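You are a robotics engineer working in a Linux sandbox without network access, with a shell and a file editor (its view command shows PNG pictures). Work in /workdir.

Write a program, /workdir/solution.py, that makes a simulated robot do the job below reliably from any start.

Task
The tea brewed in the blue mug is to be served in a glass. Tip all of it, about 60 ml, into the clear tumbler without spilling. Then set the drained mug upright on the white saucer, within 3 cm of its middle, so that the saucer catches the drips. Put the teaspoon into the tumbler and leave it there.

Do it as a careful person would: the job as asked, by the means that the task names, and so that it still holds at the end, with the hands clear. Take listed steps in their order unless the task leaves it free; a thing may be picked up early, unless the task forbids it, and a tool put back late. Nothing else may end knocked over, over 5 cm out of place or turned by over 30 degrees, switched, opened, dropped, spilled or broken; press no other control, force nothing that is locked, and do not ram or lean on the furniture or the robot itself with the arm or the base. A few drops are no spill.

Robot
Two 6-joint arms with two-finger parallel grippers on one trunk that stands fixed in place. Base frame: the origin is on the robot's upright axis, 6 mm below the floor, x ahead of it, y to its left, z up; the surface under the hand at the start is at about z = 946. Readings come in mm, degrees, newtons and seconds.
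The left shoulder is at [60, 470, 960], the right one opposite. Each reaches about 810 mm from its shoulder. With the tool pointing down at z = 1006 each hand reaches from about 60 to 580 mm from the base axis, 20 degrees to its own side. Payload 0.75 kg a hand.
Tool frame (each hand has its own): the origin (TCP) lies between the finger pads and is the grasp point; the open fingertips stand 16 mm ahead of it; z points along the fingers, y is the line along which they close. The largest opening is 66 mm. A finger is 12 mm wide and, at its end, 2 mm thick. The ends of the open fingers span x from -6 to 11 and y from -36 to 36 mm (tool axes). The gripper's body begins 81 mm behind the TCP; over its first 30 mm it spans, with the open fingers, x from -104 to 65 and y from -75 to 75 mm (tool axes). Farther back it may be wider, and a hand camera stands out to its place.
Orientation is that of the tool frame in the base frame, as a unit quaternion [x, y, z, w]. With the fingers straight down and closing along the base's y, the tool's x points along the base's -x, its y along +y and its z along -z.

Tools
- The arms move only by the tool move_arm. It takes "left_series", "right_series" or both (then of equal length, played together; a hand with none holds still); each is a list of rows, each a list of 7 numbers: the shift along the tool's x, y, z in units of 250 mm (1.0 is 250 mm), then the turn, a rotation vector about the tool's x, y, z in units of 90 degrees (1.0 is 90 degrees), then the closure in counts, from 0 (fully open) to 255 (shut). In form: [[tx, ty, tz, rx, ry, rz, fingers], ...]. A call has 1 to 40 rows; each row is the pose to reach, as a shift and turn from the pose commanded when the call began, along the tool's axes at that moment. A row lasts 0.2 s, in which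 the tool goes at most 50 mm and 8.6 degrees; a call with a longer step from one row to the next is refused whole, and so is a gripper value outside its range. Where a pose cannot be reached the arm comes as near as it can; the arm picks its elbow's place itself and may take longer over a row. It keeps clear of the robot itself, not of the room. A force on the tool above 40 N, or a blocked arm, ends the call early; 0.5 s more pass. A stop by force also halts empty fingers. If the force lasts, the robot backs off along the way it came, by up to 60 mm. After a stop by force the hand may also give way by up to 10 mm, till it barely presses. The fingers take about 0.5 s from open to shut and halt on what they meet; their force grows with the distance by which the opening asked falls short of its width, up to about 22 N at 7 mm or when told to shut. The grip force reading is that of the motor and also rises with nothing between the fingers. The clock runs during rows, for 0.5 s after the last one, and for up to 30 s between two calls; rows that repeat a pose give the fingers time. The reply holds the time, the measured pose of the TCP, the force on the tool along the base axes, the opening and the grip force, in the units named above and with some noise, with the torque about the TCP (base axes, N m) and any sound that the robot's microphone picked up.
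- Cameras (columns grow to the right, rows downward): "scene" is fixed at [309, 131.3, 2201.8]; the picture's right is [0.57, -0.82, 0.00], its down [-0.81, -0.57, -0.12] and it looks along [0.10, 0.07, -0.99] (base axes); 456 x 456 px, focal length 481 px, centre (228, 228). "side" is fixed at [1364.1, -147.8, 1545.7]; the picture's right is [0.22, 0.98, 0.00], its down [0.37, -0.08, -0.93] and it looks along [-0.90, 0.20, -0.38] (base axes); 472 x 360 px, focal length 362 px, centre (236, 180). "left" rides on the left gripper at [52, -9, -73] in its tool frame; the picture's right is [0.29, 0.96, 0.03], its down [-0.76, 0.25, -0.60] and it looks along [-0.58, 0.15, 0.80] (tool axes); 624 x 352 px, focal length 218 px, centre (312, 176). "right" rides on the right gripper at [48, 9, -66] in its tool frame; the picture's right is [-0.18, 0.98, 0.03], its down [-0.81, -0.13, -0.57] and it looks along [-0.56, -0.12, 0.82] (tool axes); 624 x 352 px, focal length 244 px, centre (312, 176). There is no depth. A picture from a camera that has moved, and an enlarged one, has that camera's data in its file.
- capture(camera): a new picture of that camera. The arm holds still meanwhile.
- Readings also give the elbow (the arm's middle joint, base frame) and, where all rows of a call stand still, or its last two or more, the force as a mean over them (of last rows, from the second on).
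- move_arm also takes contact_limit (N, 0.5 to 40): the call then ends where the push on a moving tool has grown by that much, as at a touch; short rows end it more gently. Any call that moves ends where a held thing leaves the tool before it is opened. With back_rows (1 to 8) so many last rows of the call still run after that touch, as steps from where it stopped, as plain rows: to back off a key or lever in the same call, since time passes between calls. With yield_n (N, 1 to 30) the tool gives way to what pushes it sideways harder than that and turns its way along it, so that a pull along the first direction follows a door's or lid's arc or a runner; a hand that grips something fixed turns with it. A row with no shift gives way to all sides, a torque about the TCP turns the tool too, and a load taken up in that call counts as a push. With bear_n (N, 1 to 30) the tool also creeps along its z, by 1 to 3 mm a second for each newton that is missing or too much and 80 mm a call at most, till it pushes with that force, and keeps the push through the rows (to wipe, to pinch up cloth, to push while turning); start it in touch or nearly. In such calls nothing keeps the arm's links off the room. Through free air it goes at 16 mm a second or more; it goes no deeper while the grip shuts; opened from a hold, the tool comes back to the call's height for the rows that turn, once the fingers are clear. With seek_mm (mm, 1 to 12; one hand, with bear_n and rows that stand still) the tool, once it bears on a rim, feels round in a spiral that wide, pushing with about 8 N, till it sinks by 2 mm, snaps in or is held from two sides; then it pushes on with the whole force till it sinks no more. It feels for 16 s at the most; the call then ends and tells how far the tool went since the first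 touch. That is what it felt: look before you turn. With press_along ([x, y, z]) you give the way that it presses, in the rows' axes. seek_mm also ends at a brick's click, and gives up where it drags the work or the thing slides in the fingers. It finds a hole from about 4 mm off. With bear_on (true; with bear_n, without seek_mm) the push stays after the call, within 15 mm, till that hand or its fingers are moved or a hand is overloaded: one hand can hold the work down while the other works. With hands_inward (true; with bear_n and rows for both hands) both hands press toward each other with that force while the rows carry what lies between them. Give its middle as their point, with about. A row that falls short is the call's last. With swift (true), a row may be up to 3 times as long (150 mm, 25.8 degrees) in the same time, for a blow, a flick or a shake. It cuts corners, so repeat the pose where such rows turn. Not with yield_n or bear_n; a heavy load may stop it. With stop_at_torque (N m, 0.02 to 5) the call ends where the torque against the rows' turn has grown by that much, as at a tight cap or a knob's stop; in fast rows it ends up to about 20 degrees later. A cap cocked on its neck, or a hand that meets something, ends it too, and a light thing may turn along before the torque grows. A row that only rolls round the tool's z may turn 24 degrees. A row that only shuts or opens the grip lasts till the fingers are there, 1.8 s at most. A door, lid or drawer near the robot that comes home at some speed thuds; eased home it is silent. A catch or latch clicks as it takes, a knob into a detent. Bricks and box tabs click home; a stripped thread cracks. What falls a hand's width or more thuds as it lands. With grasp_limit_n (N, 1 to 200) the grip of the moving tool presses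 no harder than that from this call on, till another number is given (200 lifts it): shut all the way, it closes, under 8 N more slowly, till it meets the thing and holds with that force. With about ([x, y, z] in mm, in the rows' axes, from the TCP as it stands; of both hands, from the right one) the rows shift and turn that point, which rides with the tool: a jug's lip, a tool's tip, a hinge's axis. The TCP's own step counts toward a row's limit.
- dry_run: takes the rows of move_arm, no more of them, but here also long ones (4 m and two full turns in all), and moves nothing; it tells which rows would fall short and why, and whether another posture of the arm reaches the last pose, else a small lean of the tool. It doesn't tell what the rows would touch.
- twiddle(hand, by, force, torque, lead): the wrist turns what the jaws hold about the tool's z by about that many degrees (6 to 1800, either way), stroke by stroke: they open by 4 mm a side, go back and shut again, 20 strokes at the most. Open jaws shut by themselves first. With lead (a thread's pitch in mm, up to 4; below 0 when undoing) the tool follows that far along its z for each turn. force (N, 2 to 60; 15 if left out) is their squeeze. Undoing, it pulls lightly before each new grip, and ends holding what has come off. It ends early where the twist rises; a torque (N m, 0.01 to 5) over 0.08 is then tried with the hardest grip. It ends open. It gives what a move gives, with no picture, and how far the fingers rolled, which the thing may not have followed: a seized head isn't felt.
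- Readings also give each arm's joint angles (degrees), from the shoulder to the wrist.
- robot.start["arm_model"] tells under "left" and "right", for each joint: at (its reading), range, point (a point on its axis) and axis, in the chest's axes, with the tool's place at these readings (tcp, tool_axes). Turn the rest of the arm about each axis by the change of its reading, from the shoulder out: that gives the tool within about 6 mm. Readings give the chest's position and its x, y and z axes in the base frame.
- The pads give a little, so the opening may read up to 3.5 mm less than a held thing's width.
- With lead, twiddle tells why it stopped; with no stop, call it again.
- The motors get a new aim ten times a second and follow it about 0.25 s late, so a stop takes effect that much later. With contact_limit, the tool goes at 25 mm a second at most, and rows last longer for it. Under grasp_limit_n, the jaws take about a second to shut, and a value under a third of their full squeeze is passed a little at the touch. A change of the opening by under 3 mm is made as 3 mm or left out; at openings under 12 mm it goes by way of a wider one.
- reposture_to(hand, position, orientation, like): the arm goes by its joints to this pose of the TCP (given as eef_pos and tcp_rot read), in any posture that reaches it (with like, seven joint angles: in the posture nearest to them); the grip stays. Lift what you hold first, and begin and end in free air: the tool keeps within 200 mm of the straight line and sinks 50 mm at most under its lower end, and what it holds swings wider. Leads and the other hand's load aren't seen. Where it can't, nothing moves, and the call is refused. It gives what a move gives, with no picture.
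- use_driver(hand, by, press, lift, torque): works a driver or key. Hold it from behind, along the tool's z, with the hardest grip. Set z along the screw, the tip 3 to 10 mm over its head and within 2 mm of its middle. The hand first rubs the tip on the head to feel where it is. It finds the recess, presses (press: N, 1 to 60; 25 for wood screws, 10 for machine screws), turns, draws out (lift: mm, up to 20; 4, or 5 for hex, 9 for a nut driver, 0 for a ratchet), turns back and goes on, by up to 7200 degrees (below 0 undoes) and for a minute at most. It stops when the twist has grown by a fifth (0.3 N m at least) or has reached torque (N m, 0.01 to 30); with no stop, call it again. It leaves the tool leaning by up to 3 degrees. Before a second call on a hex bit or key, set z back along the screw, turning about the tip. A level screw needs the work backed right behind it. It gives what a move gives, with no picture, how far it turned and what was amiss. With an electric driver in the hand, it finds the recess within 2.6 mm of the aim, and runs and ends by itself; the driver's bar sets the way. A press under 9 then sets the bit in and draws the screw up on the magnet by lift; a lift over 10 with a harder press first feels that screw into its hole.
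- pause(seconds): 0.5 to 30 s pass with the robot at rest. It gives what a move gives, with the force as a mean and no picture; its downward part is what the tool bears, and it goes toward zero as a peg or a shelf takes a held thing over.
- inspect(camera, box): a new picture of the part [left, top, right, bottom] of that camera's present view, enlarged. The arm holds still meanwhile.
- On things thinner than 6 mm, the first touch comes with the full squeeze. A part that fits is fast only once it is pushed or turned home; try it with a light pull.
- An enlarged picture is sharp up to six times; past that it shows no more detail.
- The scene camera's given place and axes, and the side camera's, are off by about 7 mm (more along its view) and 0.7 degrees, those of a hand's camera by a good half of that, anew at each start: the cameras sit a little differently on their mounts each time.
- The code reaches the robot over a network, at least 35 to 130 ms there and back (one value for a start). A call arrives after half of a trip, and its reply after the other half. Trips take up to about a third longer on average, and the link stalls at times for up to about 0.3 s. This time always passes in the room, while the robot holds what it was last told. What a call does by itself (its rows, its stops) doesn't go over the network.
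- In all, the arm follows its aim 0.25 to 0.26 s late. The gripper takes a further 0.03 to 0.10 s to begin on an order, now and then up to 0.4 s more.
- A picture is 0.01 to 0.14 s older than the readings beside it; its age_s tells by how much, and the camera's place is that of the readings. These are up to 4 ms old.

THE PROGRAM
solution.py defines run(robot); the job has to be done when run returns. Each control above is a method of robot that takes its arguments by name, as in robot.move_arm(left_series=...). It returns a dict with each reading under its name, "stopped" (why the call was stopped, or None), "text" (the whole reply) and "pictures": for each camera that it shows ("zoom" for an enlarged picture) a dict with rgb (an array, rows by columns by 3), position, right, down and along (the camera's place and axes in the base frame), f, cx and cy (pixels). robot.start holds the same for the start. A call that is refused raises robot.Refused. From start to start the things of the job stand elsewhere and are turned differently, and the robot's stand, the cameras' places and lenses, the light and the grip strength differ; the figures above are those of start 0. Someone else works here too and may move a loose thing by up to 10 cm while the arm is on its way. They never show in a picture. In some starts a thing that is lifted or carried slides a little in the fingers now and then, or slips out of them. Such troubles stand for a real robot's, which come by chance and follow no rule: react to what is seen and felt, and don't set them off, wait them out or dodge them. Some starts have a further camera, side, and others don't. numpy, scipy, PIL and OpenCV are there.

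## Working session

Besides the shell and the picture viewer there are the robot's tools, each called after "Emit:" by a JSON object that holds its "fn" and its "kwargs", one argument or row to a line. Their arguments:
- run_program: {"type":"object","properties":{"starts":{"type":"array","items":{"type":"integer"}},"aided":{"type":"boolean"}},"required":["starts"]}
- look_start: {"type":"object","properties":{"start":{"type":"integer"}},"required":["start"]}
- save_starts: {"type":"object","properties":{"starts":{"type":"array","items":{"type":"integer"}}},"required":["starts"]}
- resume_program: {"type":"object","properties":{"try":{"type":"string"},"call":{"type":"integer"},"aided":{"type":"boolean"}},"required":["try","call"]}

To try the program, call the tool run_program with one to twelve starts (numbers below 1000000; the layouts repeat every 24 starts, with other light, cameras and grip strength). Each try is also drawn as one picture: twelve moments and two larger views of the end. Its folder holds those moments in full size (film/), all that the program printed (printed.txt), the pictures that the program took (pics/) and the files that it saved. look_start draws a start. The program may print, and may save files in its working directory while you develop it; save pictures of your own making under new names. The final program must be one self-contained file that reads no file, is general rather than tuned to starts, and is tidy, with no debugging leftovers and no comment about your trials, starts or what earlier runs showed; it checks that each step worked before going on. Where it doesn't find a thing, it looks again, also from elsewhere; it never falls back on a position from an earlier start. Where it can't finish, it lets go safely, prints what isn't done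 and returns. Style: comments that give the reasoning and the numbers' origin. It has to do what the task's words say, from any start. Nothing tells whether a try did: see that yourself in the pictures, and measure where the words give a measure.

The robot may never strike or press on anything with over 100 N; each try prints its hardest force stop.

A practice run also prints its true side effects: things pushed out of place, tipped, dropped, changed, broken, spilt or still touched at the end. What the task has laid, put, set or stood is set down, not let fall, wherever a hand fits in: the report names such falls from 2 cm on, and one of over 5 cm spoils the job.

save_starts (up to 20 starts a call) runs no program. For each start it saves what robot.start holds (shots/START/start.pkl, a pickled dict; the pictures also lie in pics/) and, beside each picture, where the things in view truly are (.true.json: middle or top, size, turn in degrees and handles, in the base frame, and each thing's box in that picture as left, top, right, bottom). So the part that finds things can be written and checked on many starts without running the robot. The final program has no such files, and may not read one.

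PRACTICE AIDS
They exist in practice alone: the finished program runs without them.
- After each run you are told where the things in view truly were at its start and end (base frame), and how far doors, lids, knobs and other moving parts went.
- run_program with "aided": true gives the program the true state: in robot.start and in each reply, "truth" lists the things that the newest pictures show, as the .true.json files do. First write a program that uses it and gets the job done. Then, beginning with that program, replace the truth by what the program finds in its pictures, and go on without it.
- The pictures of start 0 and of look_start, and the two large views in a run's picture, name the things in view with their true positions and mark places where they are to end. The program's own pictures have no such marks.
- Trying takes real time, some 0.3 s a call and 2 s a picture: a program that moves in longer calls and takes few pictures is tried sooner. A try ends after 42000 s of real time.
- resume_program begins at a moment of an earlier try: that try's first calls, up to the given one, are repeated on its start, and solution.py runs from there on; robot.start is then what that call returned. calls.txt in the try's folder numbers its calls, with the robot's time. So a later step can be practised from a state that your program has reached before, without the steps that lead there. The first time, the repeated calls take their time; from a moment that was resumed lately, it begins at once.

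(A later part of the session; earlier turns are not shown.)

View /workdir/v/b.png

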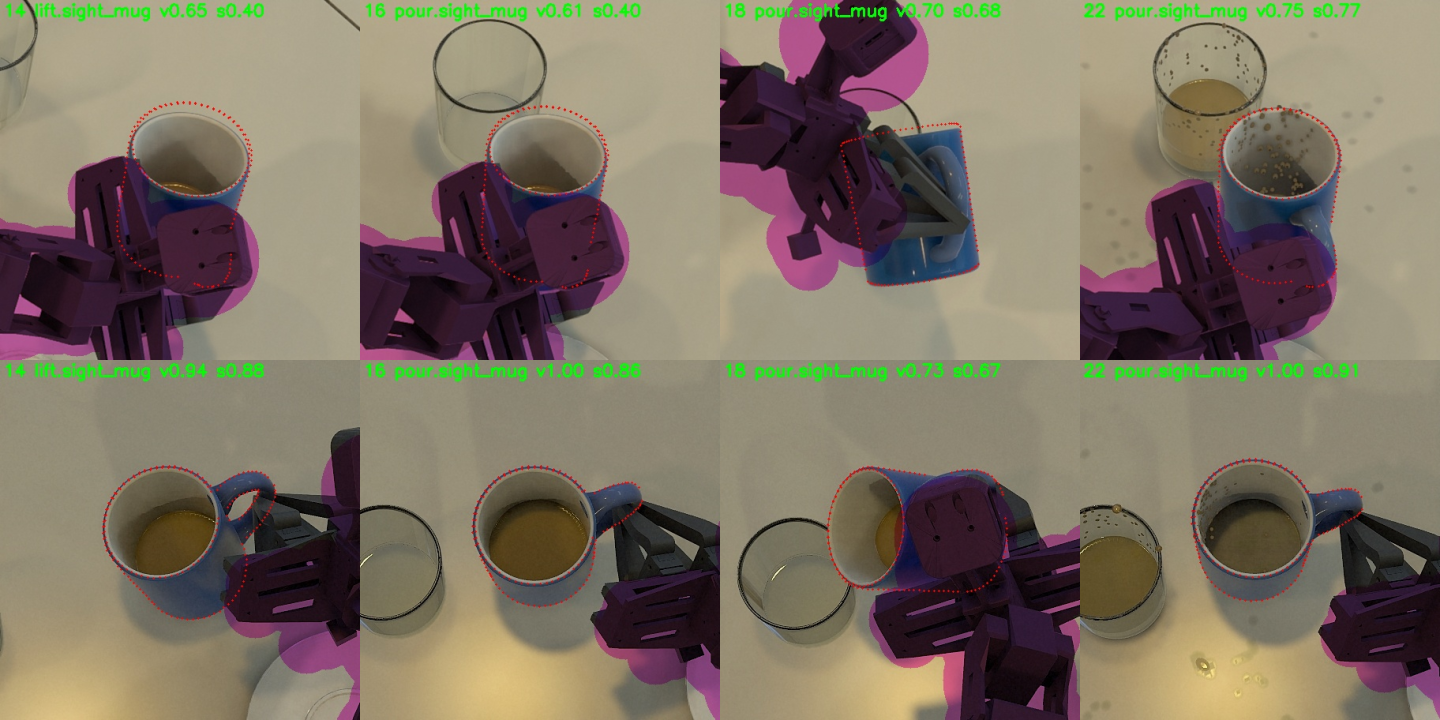

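View /workdir/v/a.png

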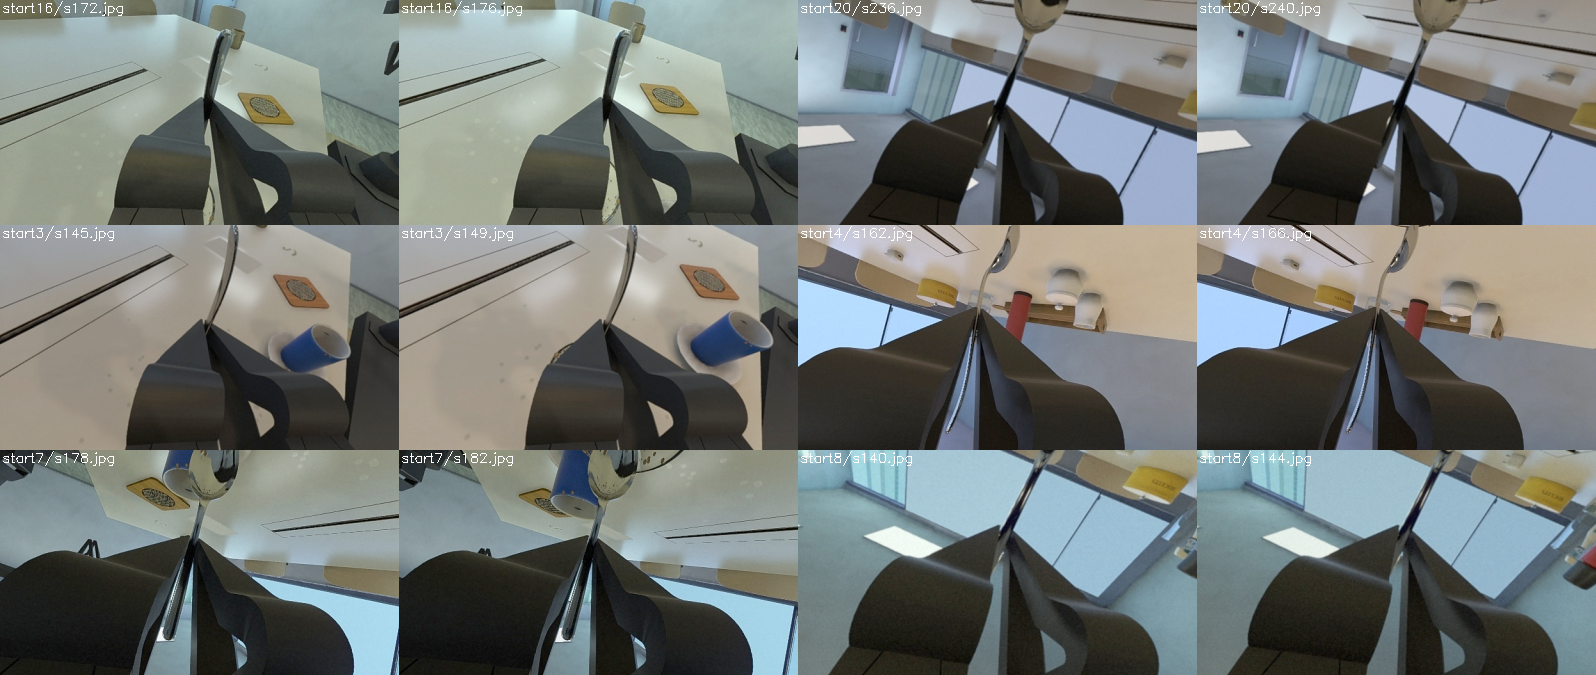

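```bash
cd /workdir && ls && wc -l src/*
```

```text
arm1.py
build.sh
dev0.py
devhook.py
devv.py
e1.py
e2.py
e3.py
e4.py
ed.py
gl.py
kin0.py
lg.sh
lib0.py
m1.py
m2.py
mont.py
pics
rep.py
runs
sf.py
shots
showlog.py
sl.py
solution.py
src
src_bak1
src_bak2
start0
summ.py
t1.py
t10.py
t11.py
t12.py
t13.py
t2.py
t3.py
t4.py
t5.py
t6.py
t6.sh
t7.py
t8.py
t9.py
tt.py
v
x1.py
x2.py
x3.py
  150 src/p1_base.py
  357 src/p2_vision.py
  328 src/p3_arm.py
  170 src/p4_table.py
  310 src/p5_plan.py
  429 src/p6_job.py
 1744 total
```

```bash
cd /workdir && cat src/p1_base* src/p2_vision*
```

```text
"""Serve the tea: tip the blue mug into the tumbler, stand it on the saucer, put the spoon in the glass.

The overhead camera defines the world: each thing is found there by fitting its outline.
The arms' readings are several degrees off, so each arm keeps an estimate of its own errors,
which every look at a known thing improves. The mug is wider than the jaws and is taken as a
person would take it, with one finger through the handle. Moves are planned on a model of the
arm; where no single grip does a step, the thing is first set down in a better place.

Lengths are in mm and angles in degrees. A pose is a 4 x 4 matrix in the base frame.
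"""
import itertools
from collections import namedtuple
from operator import itemgetter

import cv2
import numpy as np
from scipy.spatial.transform import Rotation

# ---------------------------------------------------------------- the things
# Measured on enlarged pictures. Each thing's frame has its origin on the table under its axis;
# x points to the mug's handle and to the spoon's bowl.
MUG_R, MUG_FOOT_R, MUG_H = 40.0, 37.6, 95.0
# Middle line of the handle as (distance from the axis, height), and its half thickness and width.
HANDLE = np.array([(41, 75), (46, 80), (54, 82), (63.3, 77), (70, 67.6), (72.5, 57.6), (70, 44.8),
                   (62.3, 32), (53.3, 22), (42.2, 16.3)], float)
HANDLE_HALF = (4.1, 6.9)
GLASS_R, GLASS_H, GLASS_FLOOR = 39.8, 92.0, 6.0
SAUCER_R, SAUCER_H, SAUCER_FLOOR = 74.9, 19.0, 6.0
# The spoon from the handle's end to the bowl's tip: (x, half width, height of its edge).
SPOON = np.array([(-70, 0.5, 3), (-69, 2.6, 3), (-66, 4.1, 3), (-55, 4.2, 2.5), (-40, 3.9, 4.5),
                  (-20, 3.1, 7), (0, 2.3, 10), (16, 2.1, 13), (23, 3, 13.5), (26, 7.3, 12.5),
                  (31, 11.3, 12), (38, 13.6, 11.5), (46, 14.3, 11), (54, 13, 10.5), (61, 10.3, 10),
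                  (66.5, 6.6, 9.5), (69.2, 3, 9), (70, 0.5, 9)], float)
SPOON_HALF = 70.0

# ---------------------------------------------------------------- the gripper
OPENING = 66.0                      # widest opening, from the robot's data
TIP = np.array([2.8, 0.0, 16.0])    # middle between the fingertips in the tool frame, likewise

# The world's heights are counted so that the table lies here, near its height in the base frame.
# How high the overhead camera and each arm really stand above it is measured in every run.
TABLE = 940.0

UP = np.array([0.0, 0.0, 1.0])


class Trouble(Exception):
    """A step did not work; the text says what was seen or felt."""


# ---------------------------------------------------------------- geometry
def unit(v):
    return v / np.maximum(np.linalg.norm(v, axis=-1, keepdims=True), 1e-9)


def wrap(angle):
    return (angle + 180.0) % 360.0 - 180.0


def heading(angle):
    """Level unit vector(s) at that angle from x."""
    a = np.radians(angle)
    return np.stack([np.cos(a), np.sin(a), np.zeros_like(a)], -1)


def bearing(v):
    return np.degrees(np.arctan2(v[..., 1], v[..., 0]))


def shift(x=0.0, y=0.0, z=0.0):
    pose = np.eye(4)
    pose[:3, 3] = x, y, z
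    return pose


def turn(axis, angle):
    """Pose(s) turned about axis 'x', 'y' or 'z'."""
    a = np.radians(angle)
    i, j = {'x': (1, 2), 'y': (2, 0), 'z': (0, 1)}[axis]
    pose = np.zeros(np.shape(a) + (4, 4)) + np.eye(4)
    pose[..., i, i] = pose[..., j, j] = np.cos(a)
    pose[..., j, i] = np.sin(a)
    pose[..., i, j] = -np.sin(a)
    return pose


def standing(place, yaw=0.0):
    return shift(*place) @ turn('z', yaw)


def upright(pose):
    return standing(pose[:3, 3], bearing(pose[:3, 0] - np.cross(UP, pose[:3, 1])))


def placed(pose, at):
    """The pose, turned as it is, at the place of another."""
    return shift(*(at[:3, 3] - pose[:3, 3])) @ pose


def apply(pose, points):
    return points @ np.swapaxes(pose[..., :3, :3], -1, -2) + pose[..., None, :3, 3]


def nudged(pose, twist):
    """The pose shifted by twist[:3] and turned about its own origin by twist[3:] (base axes)."""
    out = pose.copy()
    out[:3, 3] += twist[:3]
    out[:3, :3] = Rotation.from_rotvec(twist[3:], degrees=True).as_matrix() @ pose[:3, :3]
    return out


def twist_between(a, b):
    """The twist for which nudged(a, twist) is b."""
    spin = Rotation.from_matrix(b[:3, :3] @ a[:3, :3].T).as_rotvec(degrees=True)
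    return np.concatenate([b[:3, 3] - a[:3, 3], spin])


def tilt_of(pose):
    return np.degrees(np.arccos(np.clip(pose[..., 2, 2], -1, 1)))


def apart(a, b):
    """Level distance between two poses."""
    return float(np.linalg.norm(a[:2, 3] - b[:2, 3]))


def sampled(poses, step, swing):
    """Straight moves through the poses, cut into steps of at most `step` mm and `swing` degrees."""
    out = [poses[0][None]]
    for a, b in zip(poses, poses[1:]):
        twist = twist_between(a, b)
        n = int(max(np.linalg.norm(twist[:3]) / step, np.linalg.norm(twist[3:]) / swing)) + 1
        parts = np.arange(1, n + 1)[:, None] / n * twist
        leg = np.tile(a, (n, 1, 1))
        leg[:, :3, 3] += parts[:, :3]
        leg[:, :3, :3] = Rotation.from_rotvec(parts[:, 3:], degrees=True).as_matrix() @ a[:3, :3]
        out.append(leg)
    return np.concatenate(out)


def resampled(line, n):
    """n points evenly spread along a polyline."""
    run = np.concatenate([[0], np.cumsum(np.linalg.norm(np.diff(line, axis=0), axis=1))])
    return np.stack([np.interp(np.linspace(0, run[-1], n), run, c) for c in line.T], 1)


inv = np.linalg.inv
first = itemgetter(0)


# ---------------------------------------------------------------- outlines
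# An outline function takes the camera's place in the thing's frame. It returns points on the
# edges seen from there, and for each the direction across the edge (square to the line of
# sight) in which the thing's shade (see View.shade) falls.
def across(points, tangents, eye, outward):
    normals = unit(np.cross(tangents, points - eye))
    return normals * np.where(np.sum(normals * outward, 1) < 0, -1, 1)[:, None]


def ring(radius, height, eye, n=60):
    out = heading(np.arange(n) * 360.0 / n)
    points = radius * out + height * UP
    return points, across(points, np.cross(UP, out), eye, out)


def joined(parts):
    return tuple(np.concatenate(column) for column in zip(*parts))


def handle_line(n):
    return np.insert(resampled(HANDLE, n), 1, 0.0, axis=1)


def mug_outline(eye):
    parts = []
    # The rim is rounded by 2 mm and the foot by 3 mm; each bounds the mug on its own side only.
    for radius, height, fillet, side in ((MUG_R, MUG_H - 2, 2.0, 1), (MUG_FOOT_R, 3.0, 3.0, -1)):
        points, normals = ring(radius - fillet, height, eye)
        seen = side * normals[:, 2] > 0
        parts.append(((points + fillet * normals)[seen], normals[seen]))
    if unit(eye - MUG_H * UP)[2] > 0.3:
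        # From above, the blue glaze ends against the white inside.
        points, normals = ring(MUG_R - 1.8, MUG_H, eye)
        parts.append((points, -normals))
    away = np.hypot(eye[0], eye[1])
    flare = MUG_FOOT_R + (MUG_R - MUG_FOOT_R) * eye[2] / MUG_H     # the wall's cone at the eye's height
    if away > flare + 1:
        along = np.linspace(0.1, 0.95, int(3 + 22 * away / np.linalg.norm(eye - MUG_H / 2 * UP)))[:, None]
        for side in (-1, 1):
            out = heading(bearing(eye) + side * np.degrees(np.arccos(flare / away)))
            wall = (MUG_R - MUG_FOOT_R) * out + MUG_H * UP
            points = MUG_FOOT_R * out + along * wall
            parts.append((points, across(points, wall, eye, out)))
    points, normals = joined(parts)

    # Where handle and body overlap in the picture, blue meets blue and there is no edge.
    line = handle_line(30)
    gaps = np.linalg.norm(np.cross(unit(points - eye)[:, None], line - eye), axis=2)
    free = gaps.min(1) > HANDLE_HALF[1] + 2
    parts = [(points[free], normals[free])]
    tangents = unit(np.gradient(line, axis=0))
    wide = np.array([0.0, 1.0, 0.0])
    thick = np.cross(tangents, wide)
    for side in (-1, 1):
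        normals = side * unit(np.cross(tangents, line - eye))
        a, b = HANDLE_HALF[0] * np.sum(normals * thick, 1), HANDLE_HALF[1] * normals[:, 1]
        bulge = HANDLE_HALF[0] * a[:, None] * thick + HANDLE_HALF[1] * b[:, None] * wide
        points = line + bulge / np.hypot(a, b)[:, None]
        sight = unit(points - eye)
        probe = points[:, None] + np.arange(-120, 120, 4.0)[:, None] * sight[:, None]
        on_body = ((np.hypot(probe[..., 0], probe[..., 1]) < MUG_R + 2)
                   & (np.abs(probe[..., 2] - MUG_H / 2) < MUG_H / 2 + 2)).any(1)
        beside = unit(points + 2 * normals - eye)
        on_handle = np.linalg.norm(np.cross(beside[:, None], line - eye), axis=2).min(1) < 5.5
        parts.append((points[~on_body & ~on_handle], normals[~on_body & ~on_handle]))
    return joined(parts)


def glass_outline(eye):
    """Clear glass shows only its rim, as a dark ring 2.4 mm wide."""
    points, normals = ring(GLASS_R - 2.4, GLASS_H - 1, eye)
    return joined([ring(GLASS_R, GLASS_H - 1, eye), (points, -normals)])


def saucer_outline(eye):
    return ring(SAUCER_R, SAUCER_H, eye, 120)


def spoon_outline(eye):
    parts = []
    for side in (-1, 1):
        points = resampled(SPOON * (1, side, 1), 55)
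        tangents = np.gradient(points, axis=0)
        parts.append((points, across(points, tangents, eye, side * np.cross(UP, tangents))))
    return joined(parts)


def finger_corners(side, opening, length):
    """Corners of one finger's end and of its section `length` mm behind it, in the tool frame.

    A finger is a wedge, 9.7 x 1.3 mm at its end. Per mm from there it widens by 0.26 mm to each
    side, its back rises by 0.3 mm and its inner face recedes by 0.05 mm, as the hand cameras show.
    """
    corners = []
    for s in (0.0, length):
        half, inner, outer = 4.85 + 0.26 * s, opening / 2 + 0.05 * s, opening / 2 + 1.3 + 0.3 * s
        corners += [(TIP[0] + x, side * y, TIP[2] - s)
                    for x, y in ((half, inner), (half, outer), (-half, outer), (-half, inner))]
    return np.array(corners)


def fingers_outline(opening):
    """Outline function for the fingers' last 38 mm, where their edges are straight."""
    edges = [(i, i + 4, 20) for i in range(4)] + [(0, 3, 6), (1, 2, 6)]

    def outline(eye):
        parts = []
        for side in (-1, 1):
            corners = finger_corners(side, opening, 38.0)
            for i, j, n in edges:
                normal = unit(np.cross(corners[j] - corners[i], corners[i] - eye))
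                rest = (corners - corners[i]) @ normal
                if rest.max() < 0.05 or rest.min() > -0.05:
                    points = corners[i] + np.linspace(0.08, 0.92, n)[:, None] * (corners[j] - corners[i])
                    parts.append((points, np.tile(-np.sign(rest.sum()) * normal, (n, 1))))
        return joined(parts)
    return outline


# For each thing: its outline, the shade in which it stands out, and the least step of that
# shade that counts as an edge (white china on a pale table gives very little).
LOOKS = {'saucer': (saucer_outline, 'pale', 0.025), 'glass': (glass_outline, 'dark', 0.10),
         'mug': (mug_outline, 'blue', 0.10), 'spoon': (spoon_outline, 'detail', 0.2)}


def mug_patches(eye):
    """What shows blue of the mug, as convex sets of points to be painted in turn, each with its value."""
    line = handle_line(12)
    bar = np.array([(x, y, z) for x, z in ((3, 3), (3, -3), (-3, 3), (-3, -3)) for y in (-6, 6)])
    patches = [(np.vstack([a + bar, b + bar]), 1) for a, b in zip(line, line[1:])]
    out = heading(np.arange(0, 360, 10.0))
    patches.append((np.vstack([MUG_FOOT_R * out + UP, MUG_R * out + (MUG_H - 1) * UP]), 1))
    return patches + [((MUG_R - 1.8) * out + MUG_H * UP, 0)] * bool(eye[2] > MUG_H)


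def finger_patches(opening):
    """Likewise for the dark fingers. The hand behind them is dark too, so it takes a margin of
    10 mm that has to be light to tell where they end."""
    pair = [finger_corners(side, opening, 50.0) for side in (-1, 1)]
    cube = np.array(list(itertools.product((-10, 10), repeat=3)))[:, None]
    root = np.vstack([finger_corners(side, opening, s)[4:] for side in (-1, 1) for s in (55.0, 65.0)])
    patches = [(np.vstack(np.vstack(pair) + cube), -1), (np.vstack(pair), 0), (pair[0], 1), (pair[1], 1),
               (np.vstack(root + cube), 0)]
    return lambda eye: patches


def counted_from(frame, look):
    """The same look with another frame of the thing as its origin."""
    outline, kind, step = look
    back = inv(frame)

    def moved(eye):
        points, normals = outline(apply(frame, eye[None])[0])
        return apply(back, points), normals @ back[:3, :3].T
    return moved, kind, step


def disc(size):
    return cv2.getStructuringElement(cv2.MORPH_ELLIPSE, (size, size))


def values_at(image, pixels):
    at = np.round(np.clip(pixels, 0, np.array(image.shape[1::-1]) - 1)).astype(int)
    return image[at[..., 1], at[..., 0]]


class Fit:
    """A fitted pose, its information matrix (for twists as in nudged), the share of the outline
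    that lies in free view, and the share of that part on which an edge was found."""

    def __init__(self, pose, information, in_view, support):
        self.pose, self.information, self.in_view, self.support = pose, information, in_view, support


class View:
    """A picture with its camera; `hidden` marks the pixels that the robot itself covers."""

    def __init__(self, rgb, pose, f, centre):
        self.rgb, self.pose, self.f, self.centre = np.asarray(rgb), pose, f, np.asarray(centre, float)
        self.hidden = np.zeros(self.rgb.shape[:2], np.uint8)

    @classmethod
    def of(cls, picture):
        pose = shift(*picture['position'])
        axes = np.stack([picture[k] for k in ('right', 'down', 'along')], 1)
        pose[:3, :3] = Rotation.from_matrix(axes).as_matrix()
        # The given centre counts from the picture's corner, array indices from a pixel's middle.
        return cls(picture['rgb'], pose, picture['f'], (picture['cx'] - 0.5, picture['cy'] - 0.5))

    def local(self, points):
        return (points - self.pose[:3, 3]) @ self.pose[:3, :3]

    def project(self, points):
        p = self.local(points)
        return self.centre + self.f * p[..., :2] / np.maximum(p[..., 2:], 1.0)

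    def ray(self, pixel):
        return self.pose[:3, :3] @ np.append((pixel - self.centre) / self.f, 1.0)

    def at_height(self, pixel, z):
        ray = self.ray(pixel)
        return self.pose[:3, 3] + ray * (z - self.pose[2, 3]) / ray[2]

    def from_above(self, low, high, z, grain):
        """The same rays as a camera looking straight down would see them, `grain` mm a pixel at
        height z. In it a level shape looks the same wherever it lies."""
        eye = self.pose[:3, 3]
        x, y = np.meshgrid(np.arange(low[0], high[0], grain), np.arange(high[1], low[1], -grain))
        pixels = self.project(np.stack([x, y, np.full_like(x, z)], -1)).astype(np.float32)
        rgb = cv2.remap(self.rgb, pixels, None, cv2.INTER_LINEAR, borderMode=cv2.BORDER_REPLICATE)
        view = View(rgb, shift(*eye) @ turn('x', 180), (eye[2] - z) / grain,
                    ((eye[0] - low[0]) / grain, (high[1] - eye[1]) / grain))
        view.hidden = cv2.remap(self.hidden, pixels, None, cv2.INTER_NEAREST, borderValue=1)
        return view

    def shade(self, kind):
        """Logarithms make steps independent of brightness and colour cast; 12 tames the grain."""
        logs = np.log(self.rgb.astype(np.float32) + 12)
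        r, g, b = np.moveaxis(logs, 2, 0)
        if kind == 'detail':
            # Polished steel may be lighter or darker than the table, but it is full of sharp detail,
            # which table and shadows lack. Closing fills the smooth spots between.
            sharp = cv2.morphologyEx(cv2.GaussianBlur(logs, (0, 0), 0.7), cv2.MORPH_GRADIENT, disc(3)).mean(2)
            grain = np.median(sharp[self.hidden == 0]) if not self.hidden.all() else 0.0
            sharp = np.clip((sharp - grain) / (0.12 + 2 * grain), 0, 1) ** 1.5 * (self.hidden == 0)
            return cv2.erode(cv2.dilate(sharp, disc(17)), disc(19))
        if kind == 'blue':
            # Cut off at the table's level, so that the brown tea makes no edge of its own.
            return np.maximum(b - (r + g) / 2, -0.3)
        return {'dark': -(r + g) / 2, 'pale': b, 'brown': r - b}[kind]

    def excess(self, kind):
        """The shade counted from the table's, which fills most of an overhead picture."""
        shade, free = self.shade(kind), self.hidden == 0
        return shade - (np.percentile(shade[free], 40) if free.any() else 0.0)

    def shows(self, pixels, border=3):
        inside = (pixels >= border) & (pixels < np.array(self.hidden.shape[::-1]) - border)
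        return inside.all(-1) & (values_at(self.hidden, pixels) == 0)

    def trace(self, outline, pose):
        """The outline at that pose: points in space, their pixels, and normals in the picture."""
        points, normals = outline((inv(pose) @ self.pose)[:3, 3])
        points, normals = apply(pose, points), normals @ pose[:3, :3].T
        pixels = self.project(points)
        return points, pixels, unit(self.project(points + 0.1 * normals) - pixels)

    def slopes(self, kind, step, blur):
        """Direction in which the shade falls at each pixel: of length 1 at edges, near 0 elsewhere.
        Soft changes, such as a lamp's glare, are taken out first."""
        shade = self.shade(kind)
        shade = cv2.GaussianBlur(shade, (0, 0), blur) - cv2.GaussianBlur(shade, (0, 0), 4 * blur)
        dv, du = np.gradient(shade)
        weight = (self.hidden == 0) / np.sqrt(du ** 2 + dv ** 2 + (0.4 * step / blur) ** 2)
        return np.dstack([-du * weight, -dv * weight]).astype(np.float32)

    def search(self, look, poses, reach, blur, count=1):
        """Slide the outline at each pose over the picture, by up to `reach` pixels each way.
        Returns the best places as (agreement from -1 to 1, pose), best first."""
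        outline, kind, step = look
        stride = max(1, int(blur))
        reach = np.broadcast_to(np.asarray(reach, int) // stride * stride, 2)
        size = np.array(self.hidden.shape[::-1])
        field = np.pad(self.slopes(kind, step, blur), [(2 * reach[1],) * 2, (2 * reach[0],) * 2, (0, 0)])
        du, dv = np.ascontiguousarray(np.moveaxis(field, 2, 0))
        best = which = None
        for k, pose in enumerate(poses):
            _, pixels, normals = self.trace(outline, pose)
            score = np.zeros(2 * reach[::-1] // stride + 1, np.float32)
            for (u, v), (a, b) in zip(np.round(pixels).astype(int) + reach, normals.astype(np.float32)):
                if 0 <= u < size[0] + 2 * reach[0] and 0 <= v < size[1] + 2 * reach[1]:
                    window = np.s_[v:v + 2 * reach[1] + 1:stride, u:u + 2 * reach[0] + 1:stride]
                    score += a * du[window] + b * dv[window]
            score /= len(pixels)
            if best is None:
                best, which = score, np.zeros(score.shape, int)
            which[score > best] = k
            best = np.maximum(best, score)
        found = []
        for _ in range(count):
            v, u = np.unravel_index(np.argmax(best), best.shape)
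            pose = poses[which[v, u]]
            depth = self.local(self.trace(outline, pose)[0])[:, 2].mean()
            move = self.pose[:3, :2] @ (np.array([u, v]) * stride - reach) * depth / self.f
            found.append((float(best[v, u]), shift(*move) @ pose))
            cv2.circle(best, (int(u), int(v)), int(40 * self.f / depth / stride), -1.0, -1)
        return found

    def cover(self, likeness, patches, poses, reach, believed):
        """Slide a filled shape at each pose over the picture, by up to `reach` mm each way. likeness
        runs from -1 to 1 for each pixel. Returns the best place as (agreement from -1 to 1, pose)."""
        scale = self.f / self.local(believed[:3, 3])[2]
        field = cv2.resize((likeness * (self.hidden == 0)).astype(np.float32), None, fx=1 / scale, fy=1 / scale,
                           interpolation=cv2.INTER_AREA)
        padded, (rows, columns) = np.pad(field, reach), field.shape
        found = []
        for pose in poses:
            shape = np.zeros_like(field)
            for points, value in patches((inv(pose) @ self.pose)[:3, 3]):
                corners = 16 * ((self.project(apply(pose, points)) + 0.5) / scale - 0.5)
                cv2.fillConvexPoly(shape, cv2.convexHull(corners.astype(np.int32)), value, shift=4)
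            _, score, _, (u, v) = cv2.minMaxLoc(cv2.matchTemplate(padded, shape, cv2.TM_CCORR))
            # Less than 200 square mm in view prove little.
            area = np.abs(shape[padded[v:v + rows, u:u + columns] != 0]).sum() + 200
            # Where the picture leaves a turn open, the believed one wins: 10 degrees cost 50 square mm.
            found.append((score - 0.5 * np.sum(twist_between(believed, pose)[3:] ** 2), score / area,
                          shift(*self.pose[:3, :2] @ (u - reach, v - reach)) @ pose))
        return max(found, key=first)[1:]

    def edges(self, shade, step, pixels, normals, reach):
        """Offset along each normal to the best edge within `reach` pixels, and whether there is one."""
        t = np.arange(-reach - 1.5, reach + 1.6, 0.5)
        at = (pixels[:, None] + t[:, None] * normals[:, None]).astype(np.float32)
        values = cv2.remap(shade, at, None, cv2.INTER_LINEAR, borderMode=cv2.BORDER_REPLICATE)
        fall, t = values[:, :-4] - values[:, 4:], t[2:-2]
        peak = (fall[:, 1:-1] >= fall[:, :-2]) & (fall[:, 1:-1] >= fall[:, 2:])
        # Of two like edges the nearer wins.
        k = 1 + np.argmax(peak * fall[:, 1:-1] * (1 - 0.5 * (t[1:-1] / reach) ** 2), 1)
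        rows = np.arange(len(k))
        a, b, c = fall[rows, k - 1], fall[rows, k], fall[rows, k + 1]
        offset = t[k] + np.clip(0.25 * (c - a) / np.maximum(2 * b - a - c, 1e-6), -0.25, 0.25)
        return offset, peak[rows, k - 1] & (b > 0.6 * step)

    def fit(self, look, guess, sigma, slack=4.0):
        """Draw the outline onto the picture's edges, from a guess within `slack` mm of them.
        sigma holds how far each part of the twist may plausibly be from the guess."""
        outline, kind, step = look
        shade = cv2.GaussianBlur(self.shade(kind), (0, 0), 0.9)
        prior = np.diag(np.asarray(sigma, float) ** -2)
        pose, information = guess, np.zeros((6, 6))
        for share in (1, 1, 0.8, 0.65, 0.5, 0.4, 0.3, 0.25, 0.2):
            points, pixels, normals = self.trace(outline, pose)
            free = self.shows(pixels)
            if free.sum() < 12:
                return Fit(guess, np.zeros((6, 6)), 0.0, 0.0)
            points, pixels, normals = points[free], pixels[free], normals[free]
            scale = self.f / self.local(points)[:, 2].mean()
            reach = max(2.5, share * slack * scale)
            offset, found = self.edges(shade, step, pixels, normals, reach)
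            pull = np.stack([np.sum((self.project(points + 0.1 * e) - pixels) * normals, 1) / 0.1
                             for e in np.eye(3)], 1)
            jacobian = np.hstack([pull, np.radians(np.cross(points - pose[:3, 3], pull))])
            # Neighbouring points err together, so a whole outline counts as about 20 measurements,
            # each as good as the model (0.3 mm) and the pixel grid allow.
            noise = np.hypot(0.3 * scale, 0.3)
            move = np.zeros(6)
            for _ in range(3):
                miss = (offset - jacobian @ move) / max(1.5 * noise, 0.3 * reach)
                weight = found / (1 + miss ** 2) ** 2 * 20 / len(free) / noise ** 2
                information = jacobian.T @ (weight[:, None] * jacobian)
                move = np.linalg.solve(information + prior,
                                       jacobian.T @ (weight * offset) - prior @ twist_between(guess, pose))
            pose = nudged(pose, move)
        close = found & (np.abs(offset - jacobian @ move) < 3 * noise)
        return Fit(pose, information, free.mean(), close.mean())
```

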